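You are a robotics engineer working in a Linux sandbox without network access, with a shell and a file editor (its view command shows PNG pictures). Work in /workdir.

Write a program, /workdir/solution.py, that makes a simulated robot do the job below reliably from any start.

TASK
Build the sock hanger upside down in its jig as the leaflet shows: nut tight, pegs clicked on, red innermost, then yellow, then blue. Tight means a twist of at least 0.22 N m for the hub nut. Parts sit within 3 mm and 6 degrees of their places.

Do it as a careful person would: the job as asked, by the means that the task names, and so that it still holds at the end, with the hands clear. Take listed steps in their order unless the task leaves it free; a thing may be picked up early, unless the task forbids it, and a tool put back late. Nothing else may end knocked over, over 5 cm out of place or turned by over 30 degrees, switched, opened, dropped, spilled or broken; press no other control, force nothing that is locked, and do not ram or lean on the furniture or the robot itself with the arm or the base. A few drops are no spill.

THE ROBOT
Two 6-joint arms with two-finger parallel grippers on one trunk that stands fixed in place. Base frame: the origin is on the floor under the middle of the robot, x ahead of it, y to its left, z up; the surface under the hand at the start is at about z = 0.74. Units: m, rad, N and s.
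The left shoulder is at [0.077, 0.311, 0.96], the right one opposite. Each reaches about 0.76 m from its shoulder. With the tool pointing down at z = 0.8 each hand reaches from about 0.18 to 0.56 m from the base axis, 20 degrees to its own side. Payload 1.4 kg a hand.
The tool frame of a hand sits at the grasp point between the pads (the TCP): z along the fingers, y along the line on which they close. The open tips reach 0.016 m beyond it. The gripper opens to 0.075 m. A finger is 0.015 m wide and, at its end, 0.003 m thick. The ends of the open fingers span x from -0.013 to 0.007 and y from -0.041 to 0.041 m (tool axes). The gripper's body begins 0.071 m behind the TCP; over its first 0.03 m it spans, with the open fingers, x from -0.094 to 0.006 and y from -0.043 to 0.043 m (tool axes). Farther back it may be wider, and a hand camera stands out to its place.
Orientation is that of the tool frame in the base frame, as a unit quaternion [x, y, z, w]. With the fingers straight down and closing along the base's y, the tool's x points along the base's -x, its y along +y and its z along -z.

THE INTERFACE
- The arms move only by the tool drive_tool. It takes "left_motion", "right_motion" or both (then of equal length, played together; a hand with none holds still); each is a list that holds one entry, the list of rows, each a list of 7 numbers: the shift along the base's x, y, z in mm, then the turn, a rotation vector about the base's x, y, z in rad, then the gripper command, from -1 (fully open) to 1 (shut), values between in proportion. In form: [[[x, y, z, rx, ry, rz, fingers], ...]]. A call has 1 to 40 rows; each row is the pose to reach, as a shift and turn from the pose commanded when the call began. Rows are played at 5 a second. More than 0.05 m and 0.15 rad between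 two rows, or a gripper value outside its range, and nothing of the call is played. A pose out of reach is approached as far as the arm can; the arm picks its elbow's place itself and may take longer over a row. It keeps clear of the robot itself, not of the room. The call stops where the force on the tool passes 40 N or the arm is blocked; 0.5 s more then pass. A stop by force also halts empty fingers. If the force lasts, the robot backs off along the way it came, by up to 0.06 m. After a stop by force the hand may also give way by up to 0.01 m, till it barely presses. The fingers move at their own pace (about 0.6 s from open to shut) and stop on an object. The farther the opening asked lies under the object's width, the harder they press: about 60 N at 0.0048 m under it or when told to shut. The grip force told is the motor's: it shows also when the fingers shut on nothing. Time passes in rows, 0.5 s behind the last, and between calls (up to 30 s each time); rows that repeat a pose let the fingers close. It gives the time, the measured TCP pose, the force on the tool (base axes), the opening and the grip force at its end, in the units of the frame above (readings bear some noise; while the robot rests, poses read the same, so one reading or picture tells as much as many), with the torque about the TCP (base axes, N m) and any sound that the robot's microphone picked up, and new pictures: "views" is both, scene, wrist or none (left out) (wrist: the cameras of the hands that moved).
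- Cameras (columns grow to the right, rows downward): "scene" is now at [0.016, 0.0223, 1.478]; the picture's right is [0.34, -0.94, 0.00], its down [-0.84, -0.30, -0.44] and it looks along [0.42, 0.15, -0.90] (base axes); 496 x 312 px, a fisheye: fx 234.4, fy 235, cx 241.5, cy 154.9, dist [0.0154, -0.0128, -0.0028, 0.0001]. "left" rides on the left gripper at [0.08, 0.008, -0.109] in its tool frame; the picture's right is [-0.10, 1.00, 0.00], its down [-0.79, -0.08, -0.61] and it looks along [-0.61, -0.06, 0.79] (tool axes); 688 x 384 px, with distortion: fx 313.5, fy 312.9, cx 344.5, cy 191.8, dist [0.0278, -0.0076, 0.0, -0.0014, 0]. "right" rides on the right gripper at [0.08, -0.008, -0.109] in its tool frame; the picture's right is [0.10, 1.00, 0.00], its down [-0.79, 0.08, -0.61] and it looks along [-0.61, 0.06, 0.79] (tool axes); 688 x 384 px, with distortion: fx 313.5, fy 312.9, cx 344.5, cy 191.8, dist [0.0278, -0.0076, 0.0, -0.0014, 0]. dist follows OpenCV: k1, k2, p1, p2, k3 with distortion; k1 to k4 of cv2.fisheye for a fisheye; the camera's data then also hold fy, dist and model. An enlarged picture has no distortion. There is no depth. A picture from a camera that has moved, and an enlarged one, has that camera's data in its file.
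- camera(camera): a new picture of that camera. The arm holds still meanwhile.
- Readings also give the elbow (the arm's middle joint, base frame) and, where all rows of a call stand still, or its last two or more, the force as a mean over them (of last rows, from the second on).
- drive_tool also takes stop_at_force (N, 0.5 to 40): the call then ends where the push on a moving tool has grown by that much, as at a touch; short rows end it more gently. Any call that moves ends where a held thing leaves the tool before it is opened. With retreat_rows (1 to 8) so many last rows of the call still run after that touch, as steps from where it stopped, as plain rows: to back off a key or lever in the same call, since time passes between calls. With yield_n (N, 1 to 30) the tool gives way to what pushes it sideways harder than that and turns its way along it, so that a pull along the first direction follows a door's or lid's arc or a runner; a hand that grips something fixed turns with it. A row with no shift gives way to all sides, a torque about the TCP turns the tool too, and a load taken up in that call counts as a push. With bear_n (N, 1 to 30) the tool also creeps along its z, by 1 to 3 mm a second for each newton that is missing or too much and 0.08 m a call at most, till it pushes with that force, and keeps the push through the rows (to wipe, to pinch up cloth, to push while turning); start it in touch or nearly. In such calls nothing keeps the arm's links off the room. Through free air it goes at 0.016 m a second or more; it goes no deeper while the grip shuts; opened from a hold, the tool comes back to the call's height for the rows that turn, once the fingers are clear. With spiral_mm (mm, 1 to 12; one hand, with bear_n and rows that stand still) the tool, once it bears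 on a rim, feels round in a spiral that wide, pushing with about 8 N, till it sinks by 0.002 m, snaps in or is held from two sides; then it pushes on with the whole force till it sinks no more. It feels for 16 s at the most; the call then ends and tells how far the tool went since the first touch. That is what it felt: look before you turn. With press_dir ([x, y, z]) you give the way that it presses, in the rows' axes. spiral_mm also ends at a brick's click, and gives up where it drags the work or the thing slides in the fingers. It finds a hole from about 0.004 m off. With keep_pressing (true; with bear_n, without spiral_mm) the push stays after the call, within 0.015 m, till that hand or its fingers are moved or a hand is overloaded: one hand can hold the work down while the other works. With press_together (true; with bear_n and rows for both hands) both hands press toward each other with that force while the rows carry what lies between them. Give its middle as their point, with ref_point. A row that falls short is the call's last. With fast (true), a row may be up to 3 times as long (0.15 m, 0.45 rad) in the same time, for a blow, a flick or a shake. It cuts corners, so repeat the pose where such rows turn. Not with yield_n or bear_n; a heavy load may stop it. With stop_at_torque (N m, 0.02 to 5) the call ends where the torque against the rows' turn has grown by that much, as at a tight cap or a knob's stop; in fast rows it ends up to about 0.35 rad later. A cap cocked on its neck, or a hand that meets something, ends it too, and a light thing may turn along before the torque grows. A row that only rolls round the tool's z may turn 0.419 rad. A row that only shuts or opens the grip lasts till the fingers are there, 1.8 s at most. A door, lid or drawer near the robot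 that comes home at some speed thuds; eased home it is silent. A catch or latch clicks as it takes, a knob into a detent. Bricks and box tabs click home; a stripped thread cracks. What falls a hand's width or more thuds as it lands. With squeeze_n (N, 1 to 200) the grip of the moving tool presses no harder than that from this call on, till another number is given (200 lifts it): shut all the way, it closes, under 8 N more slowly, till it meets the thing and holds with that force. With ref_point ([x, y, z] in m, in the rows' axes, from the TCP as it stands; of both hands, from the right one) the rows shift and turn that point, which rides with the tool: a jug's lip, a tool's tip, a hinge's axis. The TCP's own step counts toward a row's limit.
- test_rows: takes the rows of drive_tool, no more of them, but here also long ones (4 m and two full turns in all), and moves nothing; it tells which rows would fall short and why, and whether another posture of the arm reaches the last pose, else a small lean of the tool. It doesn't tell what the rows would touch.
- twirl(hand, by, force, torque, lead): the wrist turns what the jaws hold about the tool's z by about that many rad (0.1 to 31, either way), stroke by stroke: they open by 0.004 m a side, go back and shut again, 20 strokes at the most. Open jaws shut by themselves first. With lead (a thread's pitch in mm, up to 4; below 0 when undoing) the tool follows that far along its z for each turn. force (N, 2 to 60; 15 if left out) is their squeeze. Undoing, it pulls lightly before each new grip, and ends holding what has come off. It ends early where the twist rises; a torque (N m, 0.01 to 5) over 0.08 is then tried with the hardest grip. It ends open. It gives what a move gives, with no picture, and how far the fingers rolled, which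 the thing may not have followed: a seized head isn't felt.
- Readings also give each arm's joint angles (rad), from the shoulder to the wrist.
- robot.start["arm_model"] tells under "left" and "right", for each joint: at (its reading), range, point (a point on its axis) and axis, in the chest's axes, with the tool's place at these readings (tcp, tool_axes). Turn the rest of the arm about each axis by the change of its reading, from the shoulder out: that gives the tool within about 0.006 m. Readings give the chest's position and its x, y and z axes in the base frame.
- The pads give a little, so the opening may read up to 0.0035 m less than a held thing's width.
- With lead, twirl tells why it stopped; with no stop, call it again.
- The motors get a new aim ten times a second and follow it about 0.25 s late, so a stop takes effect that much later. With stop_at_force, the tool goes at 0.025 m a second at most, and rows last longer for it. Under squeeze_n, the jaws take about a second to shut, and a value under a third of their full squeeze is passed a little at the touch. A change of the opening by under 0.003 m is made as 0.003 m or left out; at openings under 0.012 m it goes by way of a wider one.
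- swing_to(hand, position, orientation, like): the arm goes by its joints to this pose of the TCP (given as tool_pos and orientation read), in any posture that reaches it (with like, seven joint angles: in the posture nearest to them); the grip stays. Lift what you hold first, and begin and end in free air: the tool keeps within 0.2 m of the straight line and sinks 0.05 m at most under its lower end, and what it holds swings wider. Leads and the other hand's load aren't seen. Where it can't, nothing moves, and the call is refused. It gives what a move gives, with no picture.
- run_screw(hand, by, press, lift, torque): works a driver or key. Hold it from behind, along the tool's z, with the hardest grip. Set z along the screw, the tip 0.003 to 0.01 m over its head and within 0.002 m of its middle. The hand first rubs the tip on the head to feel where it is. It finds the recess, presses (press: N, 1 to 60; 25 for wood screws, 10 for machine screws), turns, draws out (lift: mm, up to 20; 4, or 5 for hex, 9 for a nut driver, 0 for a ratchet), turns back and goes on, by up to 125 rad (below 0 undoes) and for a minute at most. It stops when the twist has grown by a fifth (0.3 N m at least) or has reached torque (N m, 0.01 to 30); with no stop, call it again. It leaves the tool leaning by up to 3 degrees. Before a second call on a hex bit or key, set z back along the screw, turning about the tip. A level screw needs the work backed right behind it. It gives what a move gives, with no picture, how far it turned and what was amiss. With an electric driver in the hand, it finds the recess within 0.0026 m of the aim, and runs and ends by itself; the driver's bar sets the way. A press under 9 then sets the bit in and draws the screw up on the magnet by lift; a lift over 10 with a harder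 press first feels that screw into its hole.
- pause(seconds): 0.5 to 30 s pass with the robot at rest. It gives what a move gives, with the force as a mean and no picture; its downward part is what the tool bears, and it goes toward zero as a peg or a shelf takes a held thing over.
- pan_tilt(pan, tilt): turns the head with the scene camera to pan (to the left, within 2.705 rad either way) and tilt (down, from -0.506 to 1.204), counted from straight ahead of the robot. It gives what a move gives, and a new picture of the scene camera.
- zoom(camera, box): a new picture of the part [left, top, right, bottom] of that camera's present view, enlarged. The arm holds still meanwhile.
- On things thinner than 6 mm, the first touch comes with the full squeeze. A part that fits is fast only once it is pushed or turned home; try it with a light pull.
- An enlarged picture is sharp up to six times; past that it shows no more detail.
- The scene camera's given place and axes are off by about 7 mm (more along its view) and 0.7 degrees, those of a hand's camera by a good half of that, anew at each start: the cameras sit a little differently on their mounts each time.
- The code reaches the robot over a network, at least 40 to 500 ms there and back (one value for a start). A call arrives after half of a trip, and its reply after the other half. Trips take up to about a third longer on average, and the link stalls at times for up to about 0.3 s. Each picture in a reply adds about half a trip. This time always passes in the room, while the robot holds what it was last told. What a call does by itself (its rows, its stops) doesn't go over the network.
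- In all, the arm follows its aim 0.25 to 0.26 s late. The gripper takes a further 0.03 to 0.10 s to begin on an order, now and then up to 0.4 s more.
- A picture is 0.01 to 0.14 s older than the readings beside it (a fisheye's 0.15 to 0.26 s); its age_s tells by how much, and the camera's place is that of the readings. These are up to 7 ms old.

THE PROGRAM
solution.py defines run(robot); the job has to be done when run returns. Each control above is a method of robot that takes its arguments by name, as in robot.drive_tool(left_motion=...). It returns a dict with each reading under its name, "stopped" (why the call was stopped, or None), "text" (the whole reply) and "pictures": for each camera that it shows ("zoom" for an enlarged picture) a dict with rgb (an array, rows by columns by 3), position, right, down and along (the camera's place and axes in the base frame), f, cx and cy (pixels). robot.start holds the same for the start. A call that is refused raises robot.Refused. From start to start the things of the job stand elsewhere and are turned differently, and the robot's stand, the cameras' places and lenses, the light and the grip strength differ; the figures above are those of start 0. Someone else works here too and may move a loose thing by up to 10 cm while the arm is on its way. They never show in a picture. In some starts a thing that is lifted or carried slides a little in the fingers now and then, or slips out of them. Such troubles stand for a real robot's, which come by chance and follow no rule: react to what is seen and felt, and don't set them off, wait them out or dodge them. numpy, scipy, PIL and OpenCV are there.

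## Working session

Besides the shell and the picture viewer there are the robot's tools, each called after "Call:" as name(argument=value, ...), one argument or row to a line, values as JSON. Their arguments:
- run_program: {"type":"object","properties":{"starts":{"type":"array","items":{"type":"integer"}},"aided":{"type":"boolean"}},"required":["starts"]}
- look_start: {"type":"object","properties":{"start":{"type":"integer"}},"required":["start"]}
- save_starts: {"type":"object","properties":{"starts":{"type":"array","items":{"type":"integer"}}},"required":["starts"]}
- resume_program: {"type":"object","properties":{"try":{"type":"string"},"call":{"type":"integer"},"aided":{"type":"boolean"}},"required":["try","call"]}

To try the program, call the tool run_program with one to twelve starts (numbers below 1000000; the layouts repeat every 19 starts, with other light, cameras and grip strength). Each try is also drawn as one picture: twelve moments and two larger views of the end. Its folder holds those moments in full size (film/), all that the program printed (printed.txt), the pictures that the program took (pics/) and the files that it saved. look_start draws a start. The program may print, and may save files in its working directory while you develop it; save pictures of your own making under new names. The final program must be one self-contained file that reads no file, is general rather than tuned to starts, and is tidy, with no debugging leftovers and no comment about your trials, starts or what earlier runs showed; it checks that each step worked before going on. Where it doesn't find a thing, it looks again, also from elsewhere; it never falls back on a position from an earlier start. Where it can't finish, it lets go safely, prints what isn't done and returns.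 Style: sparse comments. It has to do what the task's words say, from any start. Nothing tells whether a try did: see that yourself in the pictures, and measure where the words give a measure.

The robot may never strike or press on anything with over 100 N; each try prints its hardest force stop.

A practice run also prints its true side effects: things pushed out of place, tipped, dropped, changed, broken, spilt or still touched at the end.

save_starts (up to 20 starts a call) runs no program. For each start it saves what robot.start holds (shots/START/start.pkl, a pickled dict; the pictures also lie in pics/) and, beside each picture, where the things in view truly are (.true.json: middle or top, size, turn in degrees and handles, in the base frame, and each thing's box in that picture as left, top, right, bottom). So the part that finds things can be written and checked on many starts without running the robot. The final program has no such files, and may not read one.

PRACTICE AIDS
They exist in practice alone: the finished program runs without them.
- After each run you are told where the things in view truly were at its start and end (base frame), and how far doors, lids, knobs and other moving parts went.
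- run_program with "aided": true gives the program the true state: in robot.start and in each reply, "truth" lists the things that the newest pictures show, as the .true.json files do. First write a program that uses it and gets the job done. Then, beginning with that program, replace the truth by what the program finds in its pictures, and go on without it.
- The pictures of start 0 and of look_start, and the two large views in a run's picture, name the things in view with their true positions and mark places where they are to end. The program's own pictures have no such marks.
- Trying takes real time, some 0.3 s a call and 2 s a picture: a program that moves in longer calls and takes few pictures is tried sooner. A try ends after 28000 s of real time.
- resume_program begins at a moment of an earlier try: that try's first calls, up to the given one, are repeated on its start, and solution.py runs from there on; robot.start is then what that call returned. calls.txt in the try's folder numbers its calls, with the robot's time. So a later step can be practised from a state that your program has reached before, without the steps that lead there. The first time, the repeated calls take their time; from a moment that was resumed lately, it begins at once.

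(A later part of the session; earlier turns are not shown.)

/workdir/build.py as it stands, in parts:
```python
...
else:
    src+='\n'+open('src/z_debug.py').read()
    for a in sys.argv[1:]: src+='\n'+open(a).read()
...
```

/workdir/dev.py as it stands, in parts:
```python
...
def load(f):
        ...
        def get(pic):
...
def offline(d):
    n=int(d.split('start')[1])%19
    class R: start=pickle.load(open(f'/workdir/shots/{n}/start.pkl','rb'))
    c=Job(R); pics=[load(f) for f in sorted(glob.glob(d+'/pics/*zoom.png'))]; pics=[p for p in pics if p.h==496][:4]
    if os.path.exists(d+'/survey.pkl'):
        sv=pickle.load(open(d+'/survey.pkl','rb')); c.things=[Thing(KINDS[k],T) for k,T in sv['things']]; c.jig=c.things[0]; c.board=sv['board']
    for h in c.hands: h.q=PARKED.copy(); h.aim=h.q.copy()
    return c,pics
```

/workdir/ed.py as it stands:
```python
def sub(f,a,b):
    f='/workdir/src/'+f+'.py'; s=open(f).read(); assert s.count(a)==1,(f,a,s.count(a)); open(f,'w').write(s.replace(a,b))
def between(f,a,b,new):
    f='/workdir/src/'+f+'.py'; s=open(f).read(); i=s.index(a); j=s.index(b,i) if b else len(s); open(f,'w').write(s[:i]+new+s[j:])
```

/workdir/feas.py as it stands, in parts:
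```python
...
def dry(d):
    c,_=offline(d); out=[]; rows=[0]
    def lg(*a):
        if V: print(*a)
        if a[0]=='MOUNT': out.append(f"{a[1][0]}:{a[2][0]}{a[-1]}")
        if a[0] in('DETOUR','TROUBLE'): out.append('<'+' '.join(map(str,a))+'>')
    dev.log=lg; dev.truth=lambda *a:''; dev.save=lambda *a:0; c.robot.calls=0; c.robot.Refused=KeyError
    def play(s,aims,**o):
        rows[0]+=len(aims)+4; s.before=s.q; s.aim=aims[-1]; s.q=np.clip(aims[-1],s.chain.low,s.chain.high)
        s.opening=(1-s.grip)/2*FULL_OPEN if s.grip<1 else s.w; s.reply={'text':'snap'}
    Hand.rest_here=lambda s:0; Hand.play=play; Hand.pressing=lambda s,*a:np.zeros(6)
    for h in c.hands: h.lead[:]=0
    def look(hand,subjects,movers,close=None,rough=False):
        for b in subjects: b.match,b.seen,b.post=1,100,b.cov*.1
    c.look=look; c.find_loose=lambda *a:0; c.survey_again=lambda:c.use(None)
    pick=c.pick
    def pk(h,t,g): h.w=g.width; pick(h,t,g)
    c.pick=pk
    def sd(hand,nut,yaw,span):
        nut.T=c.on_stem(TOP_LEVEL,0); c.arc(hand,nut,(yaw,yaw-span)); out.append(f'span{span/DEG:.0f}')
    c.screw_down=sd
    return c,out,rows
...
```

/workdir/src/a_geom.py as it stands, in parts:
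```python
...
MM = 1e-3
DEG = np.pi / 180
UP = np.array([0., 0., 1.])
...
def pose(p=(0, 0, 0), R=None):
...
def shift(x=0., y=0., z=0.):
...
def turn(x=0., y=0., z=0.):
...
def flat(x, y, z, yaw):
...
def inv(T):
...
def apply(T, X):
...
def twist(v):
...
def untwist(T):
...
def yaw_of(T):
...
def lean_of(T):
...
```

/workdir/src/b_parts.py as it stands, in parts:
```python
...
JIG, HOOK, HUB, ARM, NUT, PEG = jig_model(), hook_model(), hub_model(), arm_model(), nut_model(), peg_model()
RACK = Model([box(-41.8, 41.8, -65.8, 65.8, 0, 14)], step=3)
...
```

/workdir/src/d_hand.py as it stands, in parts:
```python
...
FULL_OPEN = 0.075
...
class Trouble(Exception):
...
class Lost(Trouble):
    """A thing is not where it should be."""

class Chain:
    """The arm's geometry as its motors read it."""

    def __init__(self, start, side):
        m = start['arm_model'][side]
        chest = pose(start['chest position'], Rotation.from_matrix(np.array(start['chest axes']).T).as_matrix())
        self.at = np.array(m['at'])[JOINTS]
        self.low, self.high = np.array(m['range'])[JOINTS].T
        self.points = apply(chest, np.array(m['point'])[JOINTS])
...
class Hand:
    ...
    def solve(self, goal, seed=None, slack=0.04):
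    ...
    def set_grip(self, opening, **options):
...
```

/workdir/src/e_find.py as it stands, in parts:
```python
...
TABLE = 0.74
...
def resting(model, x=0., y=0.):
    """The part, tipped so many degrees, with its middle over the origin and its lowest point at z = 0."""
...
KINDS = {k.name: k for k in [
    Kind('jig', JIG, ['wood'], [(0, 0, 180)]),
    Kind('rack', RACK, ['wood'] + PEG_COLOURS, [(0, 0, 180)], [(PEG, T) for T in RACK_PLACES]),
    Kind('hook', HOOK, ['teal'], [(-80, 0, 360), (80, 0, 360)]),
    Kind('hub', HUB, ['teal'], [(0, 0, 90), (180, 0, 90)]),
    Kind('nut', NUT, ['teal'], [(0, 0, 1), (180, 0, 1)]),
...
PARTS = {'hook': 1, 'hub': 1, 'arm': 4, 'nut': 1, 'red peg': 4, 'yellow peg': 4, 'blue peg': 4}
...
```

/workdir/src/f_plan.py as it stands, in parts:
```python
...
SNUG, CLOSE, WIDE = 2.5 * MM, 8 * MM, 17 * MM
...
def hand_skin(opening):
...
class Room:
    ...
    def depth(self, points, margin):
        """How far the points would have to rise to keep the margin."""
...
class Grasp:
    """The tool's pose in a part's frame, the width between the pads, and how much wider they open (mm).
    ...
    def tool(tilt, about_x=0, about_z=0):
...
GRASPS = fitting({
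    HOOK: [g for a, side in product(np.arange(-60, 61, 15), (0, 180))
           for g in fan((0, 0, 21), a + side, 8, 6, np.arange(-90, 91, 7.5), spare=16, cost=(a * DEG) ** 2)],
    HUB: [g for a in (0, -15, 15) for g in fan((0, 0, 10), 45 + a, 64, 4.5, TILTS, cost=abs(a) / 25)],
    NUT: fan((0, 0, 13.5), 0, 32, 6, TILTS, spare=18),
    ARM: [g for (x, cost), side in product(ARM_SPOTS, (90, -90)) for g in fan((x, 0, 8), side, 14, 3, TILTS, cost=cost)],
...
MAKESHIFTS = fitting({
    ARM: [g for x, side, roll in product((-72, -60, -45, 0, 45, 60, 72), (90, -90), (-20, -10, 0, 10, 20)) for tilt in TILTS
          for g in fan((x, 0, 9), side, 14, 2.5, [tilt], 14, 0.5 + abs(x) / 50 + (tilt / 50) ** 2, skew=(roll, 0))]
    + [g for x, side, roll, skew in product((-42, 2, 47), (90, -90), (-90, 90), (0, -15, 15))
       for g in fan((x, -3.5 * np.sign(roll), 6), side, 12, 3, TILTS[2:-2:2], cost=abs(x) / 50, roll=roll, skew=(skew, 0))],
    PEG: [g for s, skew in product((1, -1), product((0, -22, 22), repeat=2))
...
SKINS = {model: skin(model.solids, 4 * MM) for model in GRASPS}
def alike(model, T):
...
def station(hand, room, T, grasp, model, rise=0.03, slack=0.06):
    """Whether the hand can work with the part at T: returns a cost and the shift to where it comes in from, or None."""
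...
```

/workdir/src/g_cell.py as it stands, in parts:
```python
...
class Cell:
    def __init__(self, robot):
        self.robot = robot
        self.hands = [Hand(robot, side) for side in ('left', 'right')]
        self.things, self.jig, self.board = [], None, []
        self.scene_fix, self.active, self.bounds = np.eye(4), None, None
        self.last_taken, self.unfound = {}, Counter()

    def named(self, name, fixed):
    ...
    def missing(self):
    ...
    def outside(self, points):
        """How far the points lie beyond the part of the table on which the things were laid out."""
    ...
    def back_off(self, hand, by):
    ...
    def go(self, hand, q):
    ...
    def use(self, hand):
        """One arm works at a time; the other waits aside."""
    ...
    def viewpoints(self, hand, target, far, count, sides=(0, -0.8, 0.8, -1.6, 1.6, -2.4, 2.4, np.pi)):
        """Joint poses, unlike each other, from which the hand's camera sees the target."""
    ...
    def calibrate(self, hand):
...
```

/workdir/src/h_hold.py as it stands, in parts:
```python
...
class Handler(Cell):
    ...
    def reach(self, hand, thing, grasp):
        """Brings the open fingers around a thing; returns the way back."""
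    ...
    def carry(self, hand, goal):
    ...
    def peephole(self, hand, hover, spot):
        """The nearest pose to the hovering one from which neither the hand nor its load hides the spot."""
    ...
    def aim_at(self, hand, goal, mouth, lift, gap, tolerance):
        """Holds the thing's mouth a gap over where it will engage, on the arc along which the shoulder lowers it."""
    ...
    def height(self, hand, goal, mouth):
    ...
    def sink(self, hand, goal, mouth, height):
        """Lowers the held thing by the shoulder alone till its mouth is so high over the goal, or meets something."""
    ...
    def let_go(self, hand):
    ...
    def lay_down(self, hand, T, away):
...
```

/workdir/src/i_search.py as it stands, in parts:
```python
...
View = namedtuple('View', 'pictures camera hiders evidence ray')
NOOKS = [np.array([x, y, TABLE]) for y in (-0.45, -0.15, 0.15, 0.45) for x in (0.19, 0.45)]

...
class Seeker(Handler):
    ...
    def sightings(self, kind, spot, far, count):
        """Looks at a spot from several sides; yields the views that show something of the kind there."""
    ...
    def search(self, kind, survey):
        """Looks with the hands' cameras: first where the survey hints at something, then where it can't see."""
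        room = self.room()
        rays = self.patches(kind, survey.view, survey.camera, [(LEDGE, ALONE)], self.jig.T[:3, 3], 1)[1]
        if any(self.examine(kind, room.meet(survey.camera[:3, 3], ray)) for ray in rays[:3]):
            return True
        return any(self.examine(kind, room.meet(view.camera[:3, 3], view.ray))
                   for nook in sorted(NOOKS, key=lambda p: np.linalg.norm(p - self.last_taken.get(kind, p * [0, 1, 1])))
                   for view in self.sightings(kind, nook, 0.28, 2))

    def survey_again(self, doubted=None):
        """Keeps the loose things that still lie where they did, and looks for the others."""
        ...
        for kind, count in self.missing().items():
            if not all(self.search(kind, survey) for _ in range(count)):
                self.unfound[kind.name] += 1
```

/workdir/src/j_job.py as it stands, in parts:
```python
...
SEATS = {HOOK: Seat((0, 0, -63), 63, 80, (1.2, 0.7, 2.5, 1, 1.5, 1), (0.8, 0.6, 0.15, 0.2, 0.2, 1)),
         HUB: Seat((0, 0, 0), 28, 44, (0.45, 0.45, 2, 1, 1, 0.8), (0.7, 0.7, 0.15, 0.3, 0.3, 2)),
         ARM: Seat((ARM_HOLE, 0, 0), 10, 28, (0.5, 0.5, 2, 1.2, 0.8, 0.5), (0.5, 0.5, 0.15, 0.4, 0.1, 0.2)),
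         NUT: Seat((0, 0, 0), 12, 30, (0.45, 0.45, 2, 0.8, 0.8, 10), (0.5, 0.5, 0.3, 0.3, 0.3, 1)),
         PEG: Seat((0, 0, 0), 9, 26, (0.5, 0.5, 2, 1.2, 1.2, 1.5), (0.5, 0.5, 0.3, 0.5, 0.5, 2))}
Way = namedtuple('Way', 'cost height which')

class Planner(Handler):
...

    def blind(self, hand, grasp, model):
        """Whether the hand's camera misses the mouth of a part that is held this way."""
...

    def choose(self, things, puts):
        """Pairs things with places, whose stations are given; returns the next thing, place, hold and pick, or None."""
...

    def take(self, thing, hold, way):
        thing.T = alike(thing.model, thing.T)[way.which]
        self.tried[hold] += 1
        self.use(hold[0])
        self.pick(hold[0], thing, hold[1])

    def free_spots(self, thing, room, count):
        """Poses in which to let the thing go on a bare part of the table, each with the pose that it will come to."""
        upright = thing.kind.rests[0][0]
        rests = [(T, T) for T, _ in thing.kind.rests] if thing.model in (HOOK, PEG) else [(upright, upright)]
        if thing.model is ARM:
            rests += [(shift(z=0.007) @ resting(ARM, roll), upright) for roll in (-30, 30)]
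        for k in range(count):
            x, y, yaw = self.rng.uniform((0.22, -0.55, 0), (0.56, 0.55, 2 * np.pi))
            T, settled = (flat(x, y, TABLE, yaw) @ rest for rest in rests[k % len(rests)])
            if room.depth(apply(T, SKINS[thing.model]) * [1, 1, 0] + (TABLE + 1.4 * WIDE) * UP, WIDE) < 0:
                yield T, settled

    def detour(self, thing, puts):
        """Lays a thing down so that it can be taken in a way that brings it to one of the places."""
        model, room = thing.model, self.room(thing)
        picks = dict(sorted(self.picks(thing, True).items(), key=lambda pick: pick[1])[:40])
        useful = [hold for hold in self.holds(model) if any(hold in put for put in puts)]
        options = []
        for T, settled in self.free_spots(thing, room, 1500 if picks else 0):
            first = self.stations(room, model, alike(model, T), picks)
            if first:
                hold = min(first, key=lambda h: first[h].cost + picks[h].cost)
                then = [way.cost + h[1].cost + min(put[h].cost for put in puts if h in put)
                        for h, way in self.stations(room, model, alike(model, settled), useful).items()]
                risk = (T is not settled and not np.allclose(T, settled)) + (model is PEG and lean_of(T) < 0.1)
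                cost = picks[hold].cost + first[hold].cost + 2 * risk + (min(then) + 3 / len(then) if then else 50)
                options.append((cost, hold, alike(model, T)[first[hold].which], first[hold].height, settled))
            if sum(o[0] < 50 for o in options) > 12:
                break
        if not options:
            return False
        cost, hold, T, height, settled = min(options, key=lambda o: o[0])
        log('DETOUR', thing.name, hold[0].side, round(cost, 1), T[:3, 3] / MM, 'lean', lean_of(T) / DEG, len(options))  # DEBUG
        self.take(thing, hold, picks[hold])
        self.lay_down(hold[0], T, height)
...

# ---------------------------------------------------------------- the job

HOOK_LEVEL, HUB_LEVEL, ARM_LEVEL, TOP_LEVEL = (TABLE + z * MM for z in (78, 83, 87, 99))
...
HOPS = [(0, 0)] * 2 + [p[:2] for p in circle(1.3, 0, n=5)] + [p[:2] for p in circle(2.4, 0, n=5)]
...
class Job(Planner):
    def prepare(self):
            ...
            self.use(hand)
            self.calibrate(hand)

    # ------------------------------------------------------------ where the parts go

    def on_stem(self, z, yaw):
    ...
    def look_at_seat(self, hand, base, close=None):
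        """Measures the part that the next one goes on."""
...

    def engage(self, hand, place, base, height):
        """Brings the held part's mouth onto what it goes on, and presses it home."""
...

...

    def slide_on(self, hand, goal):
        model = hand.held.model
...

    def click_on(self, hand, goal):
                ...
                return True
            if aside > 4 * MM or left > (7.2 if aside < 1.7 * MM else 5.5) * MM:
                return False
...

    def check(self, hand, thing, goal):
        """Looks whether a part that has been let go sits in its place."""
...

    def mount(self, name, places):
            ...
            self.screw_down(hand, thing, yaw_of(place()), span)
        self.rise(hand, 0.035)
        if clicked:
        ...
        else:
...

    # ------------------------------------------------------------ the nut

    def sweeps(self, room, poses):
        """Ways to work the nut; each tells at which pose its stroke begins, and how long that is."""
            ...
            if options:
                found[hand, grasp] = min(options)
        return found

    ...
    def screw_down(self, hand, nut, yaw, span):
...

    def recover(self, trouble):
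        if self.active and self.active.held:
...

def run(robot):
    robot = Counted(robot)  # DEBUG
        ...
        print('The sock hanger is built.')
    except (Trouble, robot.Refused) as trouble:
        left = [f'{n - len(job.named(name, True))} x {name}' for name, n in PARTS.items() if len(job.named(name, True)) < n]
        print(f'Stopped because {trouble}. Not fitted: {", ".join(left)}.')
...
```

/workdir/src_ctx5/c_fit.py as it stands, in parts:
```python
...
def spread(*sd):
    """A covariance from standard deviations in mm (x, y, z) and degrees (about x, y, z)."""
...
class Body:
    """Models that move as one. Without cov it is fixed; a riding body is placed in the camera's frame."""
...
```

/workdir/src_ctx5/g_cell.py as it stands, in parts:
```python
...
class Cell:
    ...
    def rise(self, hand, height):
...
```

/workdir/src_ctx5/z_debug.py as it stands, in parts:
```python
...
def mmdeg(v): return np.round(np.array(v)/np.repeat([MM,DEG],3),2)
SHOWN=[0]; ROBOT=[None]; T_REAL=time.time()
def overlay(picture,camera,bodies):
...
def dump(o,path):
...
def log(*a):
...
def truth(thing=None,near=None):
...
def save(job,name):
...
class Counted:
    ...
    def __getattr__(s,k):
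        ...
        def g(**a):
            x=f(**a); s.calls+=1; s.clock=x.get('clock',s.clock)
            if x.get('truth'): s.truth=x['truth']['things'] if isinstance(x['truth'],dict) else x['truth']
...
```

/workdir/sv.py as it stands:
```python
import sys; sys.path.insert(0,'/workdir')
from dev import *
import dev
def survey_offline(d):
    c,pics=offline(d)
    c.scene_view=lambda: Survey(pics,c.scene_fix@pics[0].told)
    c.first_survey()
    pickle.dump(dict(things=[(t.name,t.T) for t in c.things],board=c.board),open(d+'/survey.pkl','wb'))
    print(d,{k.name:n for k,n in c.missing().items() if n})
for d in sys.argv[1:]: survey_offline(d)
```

```bash
cd /workdir && python3 - <<'E'
from ed import *
sub('g_cell',"""        self.last_taken, self.unfound = {}, Counter()
""","")
sub('i_search',"""                   for nook in sorted(NOOKS, key=lambda p: np.linalg.norm(p - self.last_taken.get(kind, p * [0, 1, 1])))
                   for view in self.sightings(kind, nook, 0.28, 2))""","""                   for nook in NOOKS for view in self.sightings(kind, nook, 0.28, 2))""")
sub('i_search',"for y in (-0.45, -0.15, 0.15, 0.45) for x in (0.19, 0.45)]","for x in (0.17, 0.48) for y in (-0.42, -0.14, 0.14, 0.42)]")
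sub('i_search',"""            if not all(self.search(kind, survey) for _ in range(count)):
                self.unfound[kind.name] += 1
""","""            while count and self.search(kind, survey):
                count -= 1
""")
sub('d_hand','''class Chain:''','''class Hopeless(Exception):
    """Trying again would not help."""


class Chain:''')
between('j_job',"Way = namedtuple","    def blind(",'''Way = namedtuple('Way', 'cost away which')


def cheapest(options):
    return min(options, key=lambda option: option[0])


class Planner(Seeker):
    def __init__(self, robot):
        super().__init__(robot)
        self.tried, self.target = Counter(), None
        self.rng = np.random.default_rng(0)

    def holds(self, model, makeshift=False):
        return list(product(self.hands, GRASPS[model] + MAKESHIFTS.get(model, []) * makeshift))

    def stations(self, room, model, poses, holds, rise=0.03):
        """The best way for each hand and grasp that can serve one of the poses."""
        found = {}
        for hand, grasp in holds:
            ways = [Way(*way, k) for k, T in enumerate(poses) for way in [station(hand, room, T, grasp, model, rise)] if way]
            if ways:
                found[hand, grasp] = cheapest(ways)
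        return found

    def picks(self, thing, makeshift=False, without=()):
        ways = self.stations(self.room(thing, *without), thing.model, alike(thing.model, thing.T), self.holds(thing.model, makeshift))
        return {hold: way._replace(cost=way.cost + hold[1].cost + 0.5 * self.tried[hold] ** 2) for hold, way in ways.items()}

''')
between('j_job',"    def take(self","# ---------------------------------------------------------------- the job",'''    def take(self, thing, hold, way):
        thing.T = alike(thing.model, thing.T)[way.which]
        self.tried[hold] += 1
        self.target = thing
        self.use(hold[0])
        self.pick(hold[0], thing, hold[1])

    def free_spots(self, thing, room, count):
        """Poses in which to let the thing go on a bare part of the table, each with the pose that it will come to."""
        upright = thing.kind.rests[0][0]
        rests = [(T, T) for T, _ in thing.kind.rests[:2]] if thing.model in (HOOK, PEG) else [(upright, upright)]
        if thing.model is ARM:
            rests += [(shift(z=0.002) @ resting(ARM, roll), upright) for roll in (-33, 33)]
        for k in range(count):
            x, y, yaw = self.rng.uniform((0.22, -0.55, 0), (0.56, 0.55, 2 * np.pi))
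            T, settled = (flat(x, y, TABLE, yaw) @ rest for rest in rests[k % len(rests)])
            outline = apply(T, SKINS[thing.model]) * [1, 1, 0] + (TABLE + 1.4 * WIDE) * UP
            if outline[:, 0].min() > 0.21 and self.outside(outline).max() < 0.01 and room.depth(outline, WIDE) < 0:
                yield T, settled

    def detour(self, thing, puts, shun=None):
        """Lays a thing down so that it can be taken in a way that brings it to one of the places."""
        model, room = thing.model, self.room(thing)
        picks = dict(sorted(self.picks(thing, True).items(), key=lambda pick: pick[1].cost)[:40])
        useful = [hold for hold in self.holds(model) if any(hold in put for put in puts)]
        options = []
        for T, settled in self.free_spots(thing, room, 4000 if picks else 0):
            if shun and np.linalg.norm(T[:2, 3] - shun.T[:2, 3]) < 0.16:
                continue
            ways = self.stations(room, model, alike(model, T), [(hand, grasp.seated) for hand, grasp in picks])
            first = [(pick.cost + way.cost, hold, way) for hold, pick in picks.items() for way in [ways.get((hold[0], hold[1].seated))] if way]
            if first:
                cost, hold, way = cheapest(first)
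                then = [pick.cost + h[1].cost + min(put[h].cost for put in puts if h in put)
                        for h, pick in self.stations(room, model, alike(model, settled), useful).items()]
                cost += 2 * (not np.allclose(T, settled)) + (min(then) + 3 / len(then) if then else 50)
                options.append((cost, hold, alike(model, T)[way.which], way.away, settled))
            if sum(o[0] < 50 for o in options) > 12 or len(options) > 150:
                break
        if not options:
            return False
        cost, hold, T, away, settled = cheapest(options)
        log('DETOUR', thing.name, hold[0].side, round(cost, 1), T[:3, 3] / MM, 'lean', lean_of(T) / DEG, len(options), 'at', hold[1].T[:3, 3] / MM, 'way', hold[1].T[:3, 2], round(hold[1].cost, 1))  # DEBUG
        self.take(thing, hold, picks[hold])
        self.lay_down(hold[0], T, away)
        thing.T = settled
        return True

    def make_room(self, thing):
        """Moves one of the loose parts that keep the hands from a thing."""
        spot = apply(thing.T, thing.model.centre)
        others = [t for t in self.things if t is not thing and not t.fixed and t.model is not RACK
                  and np.linalg.norm(t.T[:2, 3] - spot[:2]) < 0.1 + t.model.radius]
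        groups = (group for n in range(len(others)) for group in combinations(others, n + 1) if self.picks(thing, True, group))
        return any(self.detour(other, [], shun=thing) for other in next(groups, ()))

    def put_aside(self, hand):
        """Lays down what the hand holds, however it sits in the fingers."""
        thing, room, options = hand.held, self.room(), []
        thing.grasp = Grasp(inv(thing.in_hand), thing.grasp.width / MM, 10)
        fingers = apply(thing.grasp.T, hand_skin(thing.grasp.opening))
        for k, (T, settled) in enumerate(self.free_spots(thing, room, 6000)):
            tip = self.rng.normal(0, 0.2 * (k % 4), 3)
            T = T @ turn(*tip)
            low = apply(T, SKINS[thing.model])[:, 2].min()
            drop = max(0, low - apply(T, fingers)[:, 2].min() + 1.5 * MM)
            T = shift(z=TABLE - low + drop) @ T
            way = station(hand, room, T, thing.grasp, thing.model)
            if way:
                askew = np.linalg.norm(T[2, :3] - settled[2, :3])
                options.append((way[0] + 6 * askew + 200 * drop + 2 * np.linalg.norm(T[:2, 3] - hand.tool()[:2, 3]), T, way[1]))
        if not options:
            raise Trouble(f'there is no place to lay the {thing.name} down')
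        log('ASIDE', thing.name, cheapest(options)[0], cheapest(options)[1][:3, 2:].T, len(options))  # DEBUG
        self.lay_down(hand, *cheapest(options)[1:])


''')
between('j_job',"    def engage(self","    def slide_on(",'''    def engage(self, hand, place, base, away):
        """Brings the held part's mouth onto what it goes on, and presses it home."""
        thing, room = hand.held, self.room()
        model, seat = thing.model, SEATS[thing.model]
        for attempt, hop in enumerate(HOPS):
            def aim(ease):
                if not station(hand, room, place(), Grasp(inv(thing.in_hand), thing.grasp.width / MM, 6), model, seat.rise, 0):
                    raise Trouble(f'the {thing.name} has slid too far in the fingers')
                return self.aim_at(hand, shift(*np.array(hop) * MM) @ place(), seat.mouth, seat.lift, (3 + ease) * MM, ease * seat.tolerance)

            if base:
                base.doubt = SEATS[base.model].doubt
            spot = apply(shift(z=seat.lift) @ place(), seat.mouth)
            if attempt < 2:
                hover = pose(away) @ place()
                peep = attempt or model in (HUB, NUT)
                self.carry(hand, self.peephole(hand, hover, spot) if peep else hover)
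                self.look_at_seat(hand, base, apply(hand.tool(), [0, 0, 0.03]) if model is HOOK else spot if peep else None)
            aim(3)
            for _ in range(3):
                self.look_at_seat(hand, base, spot)
                if aim(1) < 4:
                    break
            self.sink(hand, place(), seat.mouth, seat.lift - 4 * MM)
            if self.click_on(hand, place()) if model is PEG else self.slide_on(hand, place()):
                return
            log('  MISSED')  # DEBUG
            self.back_off(hand, max(0.012, seat.lift + 6 * MM - self.height(hand, place(), seat.mouth)) * UP)
        raise Trouble(f'the {thing.name} would not go on')

''')
sub('j_job',"left > (7.2 if aside < 1.7 * MM else 5.5) * MM:","left > (5.5 if aside > 1.7 * MM else 7.9 if force < 10 else 6.5) * MM:")
between('j_job',"    def check(self","    # ------------------------------------------------------------ the nut",'''    def sits(self, thing, goal):
        off = np.abs(untwist(inv(goal) @ thing.T)) / np.repeat([MM, DEG], 3)
        return (off < [3.5, 3.5, 4 if thing.model is HOOK else 2.2, 4.5, 4.5, 360 if thing.model is NUT else 6]).all()

    def check(self, hand, thing, goal):
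        """Looks whether a part that has been let go sits in its place; in doubt, from other sides too."""
        centre, bodies, stands = apply(goal, thing.model.centre), [], [None]
        for q in stands:
            if q is not None:
                self.go(hand, q)
            body = Body(thing.model, goal, spread(1, 1, 2, 2, 2, 3))
            self.look(hand, [body], [thing], centre)
            off, thing.T = untwist(inv(goal) @ body.T), body.T
            log('  PLACED', thing.name, mmdeg(off), round(body.match, 2), round(body.seen), truth(thing))  # DEBUG
            if body.match > 0.45 and self.sits(thing, goal):
                sure = SEATS[thing.model].doubt * 4
                thing.T, thing.fixed = goal @ twist(sure @ np.linalg.solve(sure + body.post, off) * [1, 1, 0, 0, 0, 1]), True
                return
            bodies.append(body)
            if q is None:
                stands += self.viewpoints(hand, goal[:3, 3] + 0.01 * UP, 0.22, 2)
        body = max(bodies, key=lambda b: b.match)
        thing.T = body.T
        raise (Trouble if body.match > 0.55 else Lost)(f'the {thing.name} does not sit in its place')

    def mount(self, name, places):
        model, things = KINDS[name].model, self.named(name, False)
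        astray = [t for t in things if t.T[2, 3] > HOOK_LEVEL - 0.01]
        for thing, (_, poses) in product(astray, places):
            if model is not NUT and any(self.sits(thing, f()) for f in poses):
                thing.fixed = True
                return
        room = self.room(*astray)
        puts = [self.sweeps(room, [f() for f in poses]) if model is NUT else
                self.stations(room, model, [f() for f in poses], self.holds(model), SEATS[model].rise) for _, poses in places]
        things = astray or things
        plan = self.choose(things, puts)
        if plan is None:
            self.target = things[0]
            if not (any(self.detour(thing, puts) for thing in things) or any(map(self.make_room, things))):
                raise Lost(f'the {name} lies where it cannot be taken')
            return
        thing, j, hold, pick = plan
        hand, put, (base, poses) = hold[0], puts[j][hold], places[j]
        first, span = put.which if model is NUT else (put.which, 0)
        place = poses[first]
        log('MOUNT', name, hand.side, 'from', thing.T[:2, 3] / MM, 'to', place()[:2, 3] / MM, 'costs %.1f %.1f' % (pick.cost, put.cost), 'at', hold[1].T[:3, 3] / MM, 'tilt', round(np.arccos(-hold[1].T[2, 2]) / DEG))  # DEBUG
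        if model is NUT and astray and np.linalg.norm(thing.T[:2, 3] - place()[:2, 3]) < 3 * MM and lean_of(thing.T) < 5 * DEG:
            thing.T, thing.grasp = flat(*thing.T[:3, 3], yaw_of(place())), hold[1]
            self.use(hand)
            self.reach(hand, thing, thing.grasp)
        else:
            self.take(thing, hold, pick)
            self.engage(hand, place, base, put.away)
            thing.fixed = model is PEG and 'snap' in hand.reply['text']
            self.let_go(hand)
            self.tried[hold] -= 1
        if model is NUT:
            self.screw_down(hand, thing, yaw_of(place()), span)
        self.back_off(hand, 0.035 * UP)
        if thing.fixed:
            thing.T = place()
        else:
            self.check(hand, thing, place())

''')
sub('j_job',"found[hand, grasp] = min(options)","found[hand, grasp] = cheapest(options)")
sub('j_job',"self.rise(hand, 0.035)","self.back_off(hand, 0.035 * UP)")
between('j_job',"    def recover(self","def run(",'''    def free_hand(self):
        """Returns whether something had to be laid down."""
        held = self.active and self.active.held
        if held:
            self.put_aside(self.active)
        return bool(held)

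    def mount_all(self, name):
        troubles = []
        for _ in range(PARTS[name] + 14):
            places = [(base, poses) for base, poses in self.places(name)
                      if all(np.linalg.norm(t.T[:2, 3] - poses[0]()[:2, 3]) > 0.01 for t in self.named(name, True))]
            if not places:
                return
            try:
                if self.free_hand() or troubles and isinstance(troubles[-1], Lost) or self.missing()[KINDS[name]]:
                    self.survey_again(self.target if len(troubles) % 2 == 0 else None)
                if not self.named(name, False):
                    self.survey_again()
                if not self.named(name, False):
                    raise Hopeless(f'no {name} was found')
                self.mount(name, places)
                troubles = []
            except Trouble as trouble:
                troubles.append(trouble)
                log('TROUBLE', type(trouble).__name__, trouble)  # DEBUG
            save(self, self.robot.calls)  # DEBUG
        raise Hopeless(troubles[-1] if troubles else f'a {name} could not be brought to its place')

    def stand_clear(self):
        for _ in range(3):
            try:
                self.free_hand()
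                return self.use(None)
            except (Trouble, self.robot.Refused) as trouble:
                print(f'While clearing the hands: {trouble}.')


''')
sub('j_job',"    except (Trouble, robot.Refused) as trouble:\n        left","    except (Trouble, Hopeless, robot.Refused) as trouble:\n        left")
sub('j_job',"""            self.calibrate(hand)
""","""            self.calibrate(hand)
        if any(self.missing().values()):
            self.survey_again()
""")
sub('j_job',"""                if self.free_hand() or troubles and isinstance(troubles[-1], Lost) or self.missing()[KINDS[name]]:""","""                if self.free_hand() or troubles and isinstance(troubles[-1], Lost):""")
sub('z_debug',"            x=f(**a);","            if time.time()-T_REAL>CAP[0]: CAP[0]+=400; raise Hopeless('debug time cap')\n            x=f(**a);")
sub('z_debug',"SHOWN=[0];","CAP=[5400]; DROPS={}; SHOWN=[0];")
open('src/z_debug.py','a').write('''def keep_views(kind,views,spot):
    dump((kind,[(v.pictures,v.camera,v.hiders,v.evidence.astype(np.float16),v.ray) for v in views],spot),f'views_{ROBOT[0].calls}.pkl')
def mishap(job,hand):
    thing=hand.held; plan=DROPS.get(thing.name)
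    if not plan or getattr(thing,'seen_by_test',0) or (thing.model is PEG and lean_of(thing.T)>.1) or (thing.model is PEG and thing.T[2,3]<TABLE+.008): return
    if not plan.pop(0): return
    rng=np.random.default_rng(job.robot.calls)
    job.back_off(hand,np.r_[rng.normal(0,.004,2),rng.uniform(0,.045)])
    log('TESTDROP',thing.name,hand.tool()[:3,3]/MM)
    hand.held=None; hand.set_grip(min(FULL_OPEN,thing.grasp.width+.008)); job.back_off(hand,.04*UP)
    raise Lost('test drop')
''')
E
sed -i "s/dev.log=lg;/dev.log=lg; dev.mishap=lambda *a:0;/; s/c.survey_again=lambda:c.use(None)/c.survey_again=lambda *a:c.use(None)/" feas.py
sed -i "s/c.board=sv\['board'\]/c.board=sv['board']; c.bounds=ConvexHull(np.vstack([s[:,:2] for t in c.things for s in t.solids()])).equations/" dev.py
ls runs/*/survey.pkl | tr '\n' ' '; grep -n "rise(\|raised\|\.height" src/*.py; python3 -m pyflakes src/*.py 2>&1 | head -3
```

```text
runs/011_start15/survey.pkl runs/011_start20/survey.pkl runs/012_start1/survey.pkl runs/013_start2/survey.pkl runs/013_start3/survey.pkl runs/013_start4/survey.pkl runs/014_start0/survey.pkl runs/014_start10/survey.pkl runs/014_start5/survey.pkl runs/014_start6/survey.pkl runs/014_start7/survey.pkl runs/014_start8/survey.pkl runs/014_start9/survey.pkl runs/015_start11/survey.pkl runs/015_start12/survey.pkl runs/027_start13/survey.pkl runs/027_start14/survey.pkl runs/027_start16/survey.pkl src/h_hold.py:14:def surprise(T, prior, cov):
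src/h_hold.py:47:            scores.append(sum((b.match - 0.3) * b.seen for b in shown) - 0.3 * surprise(camera, expected, cov))
src/h_hold.py:83:            odd = np.sqrt(surprise(body.T, body.prior, slipping(thing, 5, 10)))
src/h_hold.py:225:        q[1] += hand.sinking(apply(hand.tool() @ hand.held.in_hand, mouth))[1] * (self.height(hand, goal, mouth) - height)
src/h_hold.py:234:        return self.height(hand, goal, mouth)
src/j_job.py:237:            self.back_off(hand, max(0.012, seat.lift + 6 * MM - self.height(hand, place(), seat.mouth)) * UP)
python3.13: No module named pyflakes
```

```bash
cd /workdir && python3 sv.py runs/028_start17 runs/028_start18 2>&1 | grep -v found; python3 - <<'E'
from dev import *
f='runs/028_start18/survey.pkl'; s=pickle.load(open(f,'rb')); s['things'].append(('arm',flat(.166,-.385,TABLE,-94*DEG))); pickle.dump(s,open(f,'wb'))
E
ls -d runs/*/survey.pkl | xargs -n1 dirname > lays.txt; time (cat lays.txt | xargs -P2 -n10 timeout 560 python3 feas.py 2>&1 | cut -c1-520)
```

```text
runs/028_start17 {}
runs/028_start18 {'arm': 1}
Still running in the background as job /tmp/bash_jobs.1000/dd2e67556943 (pid 3592).
```

```bash
sleep 5; cat /tmp/bash_jobs.1000/dd2e67556943/stdout /tmp/bash_jobs.1000/dd2e67556943/stderr
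```

```text
runs/028_start17 {}
runs/028_start18 {'arm': 1}
{'hook': 418, 'hub': 51, 'nut': 16, 'arm': 125, 'peg': 54}
start7 h:l60 h:r0 a:r23 a:r15 a:l15 <DETOUR arm left 1.0 [314.1 231.3 740. ] lean 0.0 20 at [-38.   0.  21.] way [-0. -0. -1.] 0.0> a:r23 n:r8 span180 r:r15 r:r15 r:l30 r:l23 y:l8 y:l23 y:r8 y:r15 b:r23 b:r23 b:l23 b:l15 sim 622 cpu 77
{'hook': 418, 'hub': 51, 'nut': 16, 'arm': 125, 'peg': 54}
start15 h:r68 h:r30 a:r15 a:r15 a:l45 <DETOUR arm left 1.2 [401.2 198.9 740. ] lean 0.0 44 at [-38.   0.  21.] way [ 0.  0. -1.] 0.0> a:r23 n:r8 span180 r:r30 r:r15 r:l52 r:l30 y:l23 y:r60 y:r38 y:r30 b:r45 b:r8 b:l23 <DETOUR blue peg left 2.7 [446.7  79.8 740. ] lean 0.0 13 at [-4.   0.  62.9] way [ 0.5  0.  -0.9] 0.7> b:l45 sim 649 cpu 81
start20 h:l45 h:r15 a:r8 a:r15 a:l22 a:l30 n:r15 span165 r:r23 r:r23 r:l23 r:l23 y:l30 y:l23 y:r23 y:r23 b:r30 b:r22 b:l30 b:l15 sim 601 cpu 61
start8 h:l45 h:r23 a:r30 a:l23 a:l15 <DETOUR arm right 2.3 [ 349.5 -282.1  740. ] lean 0.0 16 at [ 3.5 -2.3 21.8] way [-0.3  0.2 -1. ] 1.3> a:r15 n:r38 span135 r:r30 r:r23 r:l23 r:l15 y:l23 y:l8 y:r38 y:r7 b:r38 b:r7 b:l30 b:l8 sim 634 cpu 75
start1 h:l45 h:r15 a:r15 a:r15 a:l38 a:l15 n:r45 span135 r:r23 r:r23 r:l38 r:l23 y:l30 y:l23 y:r30 y:r23 b:r38 b:r22 b:l30 b:l15 sim 597 cpu 59
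start9 h:l60 h:r7 a:r30 a:r15 a:l15 a:l15 n:r30 span135 r:r23 r:r23 r:l23 r:l23 y:l23 y:l8 y:r30 y:r0 b:r30 b:r22 b:l30 b:l8 sim 610 cpu 60
start11 h:l45 h:r30 a:r0 a:r15 a:l8 a:l15 n:l15 span180 r:l23 r:r23 r:r0 r:r15 y:r0 y:r15 y:l23 y:l8 b:l30 b:l7 b:r23 b:r0 sim 592 cpu 58
start2 h:l38 h:l30 a:l23 a:l8 a:r15 <DETOUR arm right 3.6 [ 349.2 -535.7  740. ] lean 0.0 15 at [45.   4.6 21.7] way [ 0.  -0.3 -0.9] 2.7> a:r15 n:r8 span180 r:r15 r:r0 r:r15 r:l15 y:l15 y:l0 y:r15 y:r0 b:r15 b:r23 b:l23 b:l0 sim 608 cpu 67
start12 h:l38 h:r8 a:r0 a:r15 a:l7 a:l15 n:r8 span180 r:r15 r:r0 r:l15 r:l0 y:l15 y:l0 y:r15 y:r0 b:r15 b:r7 b:l15 b:l0 sim 605 cpu 61
start3 h:l38 h:r23 a:r45 a:r30 a:l0 a:l30 n:r30 span135 r:r23 r:r23 r:l23 r:l23 y:l30 y:l23 y:r30 y:r23 b:r30 b:r23 b:l30 b:l23 sim 605 cpu 63
start4 h:l45 h:r23 a:r38 a:r30 a:l23 a:l15 n:r30 span135 r:r23 r:r30 r:l0 r:l23 y:l23 y:l8 y:r30 y:r23 b:r38 b:r23 b:l30 b:l8 sim 599 cpu 66
start0 h:l52 h:r30 a:r8 a:r23 a:l38 a:l15 n:r8 span180 r:r15 r:r23 r:l30 r:l30 y:l30 y:r30 y:r15 y:r8 b:r30 b:r23 b:l38 b:l0 sim 610 cpu 67
Traceback (most recent call last):
  File "/workdir/feas.py", line 34, in <module>
    for n in PARTS: c.mount_all(n)
                    ~~~~~~~~~~~^^^
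  File "/workdir/src/j_job.py", line 428, in mount_all
    raise Hopeless(troubles[-1] if troubles else f'a {name} could not be brought to its place')
dev.Hopeless: the arm lies where it cannot be taken
start10 h:l45 h:r8 a:r7 a:r15 a:l8 a:l8 n:r8 span180 r:r0 r:r15 r:l15 r:l0 y:l23 y:l8 y:r0 y:r15 b:r15 b:r22 b:l23 b:l8 sim 597 cpu 63

real	9m20.011s
user	17m5.508s
sys	0m3.519s
```

```bash
cd /workdir && wc -l src/*.py && cat feas.py && cat lays.txt && cat build.py
```

```text
   263 src/a_geom.py
    74 src/b_parts.py
   138 src/c_fit.py
   346 src/d_hand.py
   277 src/e_find.py
   209 src/f_plan.py
   185 src/g_cell.py
   253 src/h_hold.py
   133 src/i_search.py
   452 src/j_job.py
    88 src/z_debug.py
  2418 total
"""Dry run of the planner with an ideal robot (no vision)."""
from dev import *
import dev,traceback
np.set_printoptions(precision=1)
V='-v' in sys.argv
def dry(d):
    c,_=offline(d); out=[]; rows=[0]
    def lg(*a):
        if V: print(*a)
        if a[0]=='MOUNT': out.append(f"{a[1][0]}:{a[2][0]}{a[-1]}")
        if a[0] in('DETOUR','TROUBLE'): out.append('<'+' '.join(map(str,a))+'>')
    dev.log=lg; dev.mishap=lambda *a:0; dev.truth=lambda *a:''; dev.save=lambda *a:0; c.robot.calls=0; c.robot.Refused=KeyError
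    def play(s,aims,**o):
        rows[0]+=len(aims)+4; s.before=s.q; s.aim=aims[-1]; s.q=np.clip(aims[-1],s.chain.low,s.chain.high)
        s.opening=(1-s.grip)/2*FULL_OPEN if s.grip<1 else s.w; s.reply={'text':'snap'}
    Hand.rest_here=lambda s:0; Hand.play=play; Hand.pressing=lambda s,*a:np.zeros(6)
    for h in c.hands: h.lead[:]=0
    def look(hand,subjects,movers,close=None,rough=False):
        for b in subjects: b.match,b.seen,b.post=1,100,b.cov*.1
    c.look=look; c.find_loose=lambda *a:0; c.survey_again=lambda *a:c.use(None)
    pick=c.pick
    def pk(h,t,g): h.w=g.width; pick(h,t,g)
    c.pick=pk
    def sd(hand,nut,yaw,span):
        nut.T=c.on_stem(TOP_LEVEL,0); c.arc(hand,nut,(yaw,yaw-span)); out.append(f'span{span/DEG:.0f}')
    c.screw_down=sd
    return c,out,rows
if __name__=='__main__':
  print({k:len(GRASPS[m]) for k,m in dict(hook=HOOK,hub=HUB,nut=NUT,arm=ARM,peg=PEG).items()})
  for d in sys.argv[1:]:
    if d=='-v': continue
    t0=time.time(); c,out,rows=dry(d)
    try:
        for n in PARTS: c.mount_all(n)
    except Trouble as e: out.append('FAILED '+str(e))
    print(d[9:],' '.join(out)[:700],'sim',rows[0]//5,'cpu',round(time.time()-t0),flush=True)
runs/011_start15
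runs/011_start20
runs/012_start1
runs/013_start2
runs/013_start3
runs/013_start4
runs/014_start0
runs/014_start10
runs/014_start5
runs/014_start6
runs/014_start7
runs/014_start8
runs/014_start9
runs/015_start11
runs/015_start12
runs/027_start13
runs/027_start14
runs/027_start16
runs/028_start17
runs/028_start18
import glob,sys,re
src=''.join(open(f).read() for f in sorted(glob.glob('src/[a-y]_*.py')))
if 'final' in sys.argv:
    src=''.join(l for l in src.splitlines(True) if '# DEBUG' not in l)
else:
    src+='\n'+open('src/z_debug.py').read()
    for a in sys.argv[1:]: src+='\n'+open(a).read()
open('solution.py','w').write(src)
```

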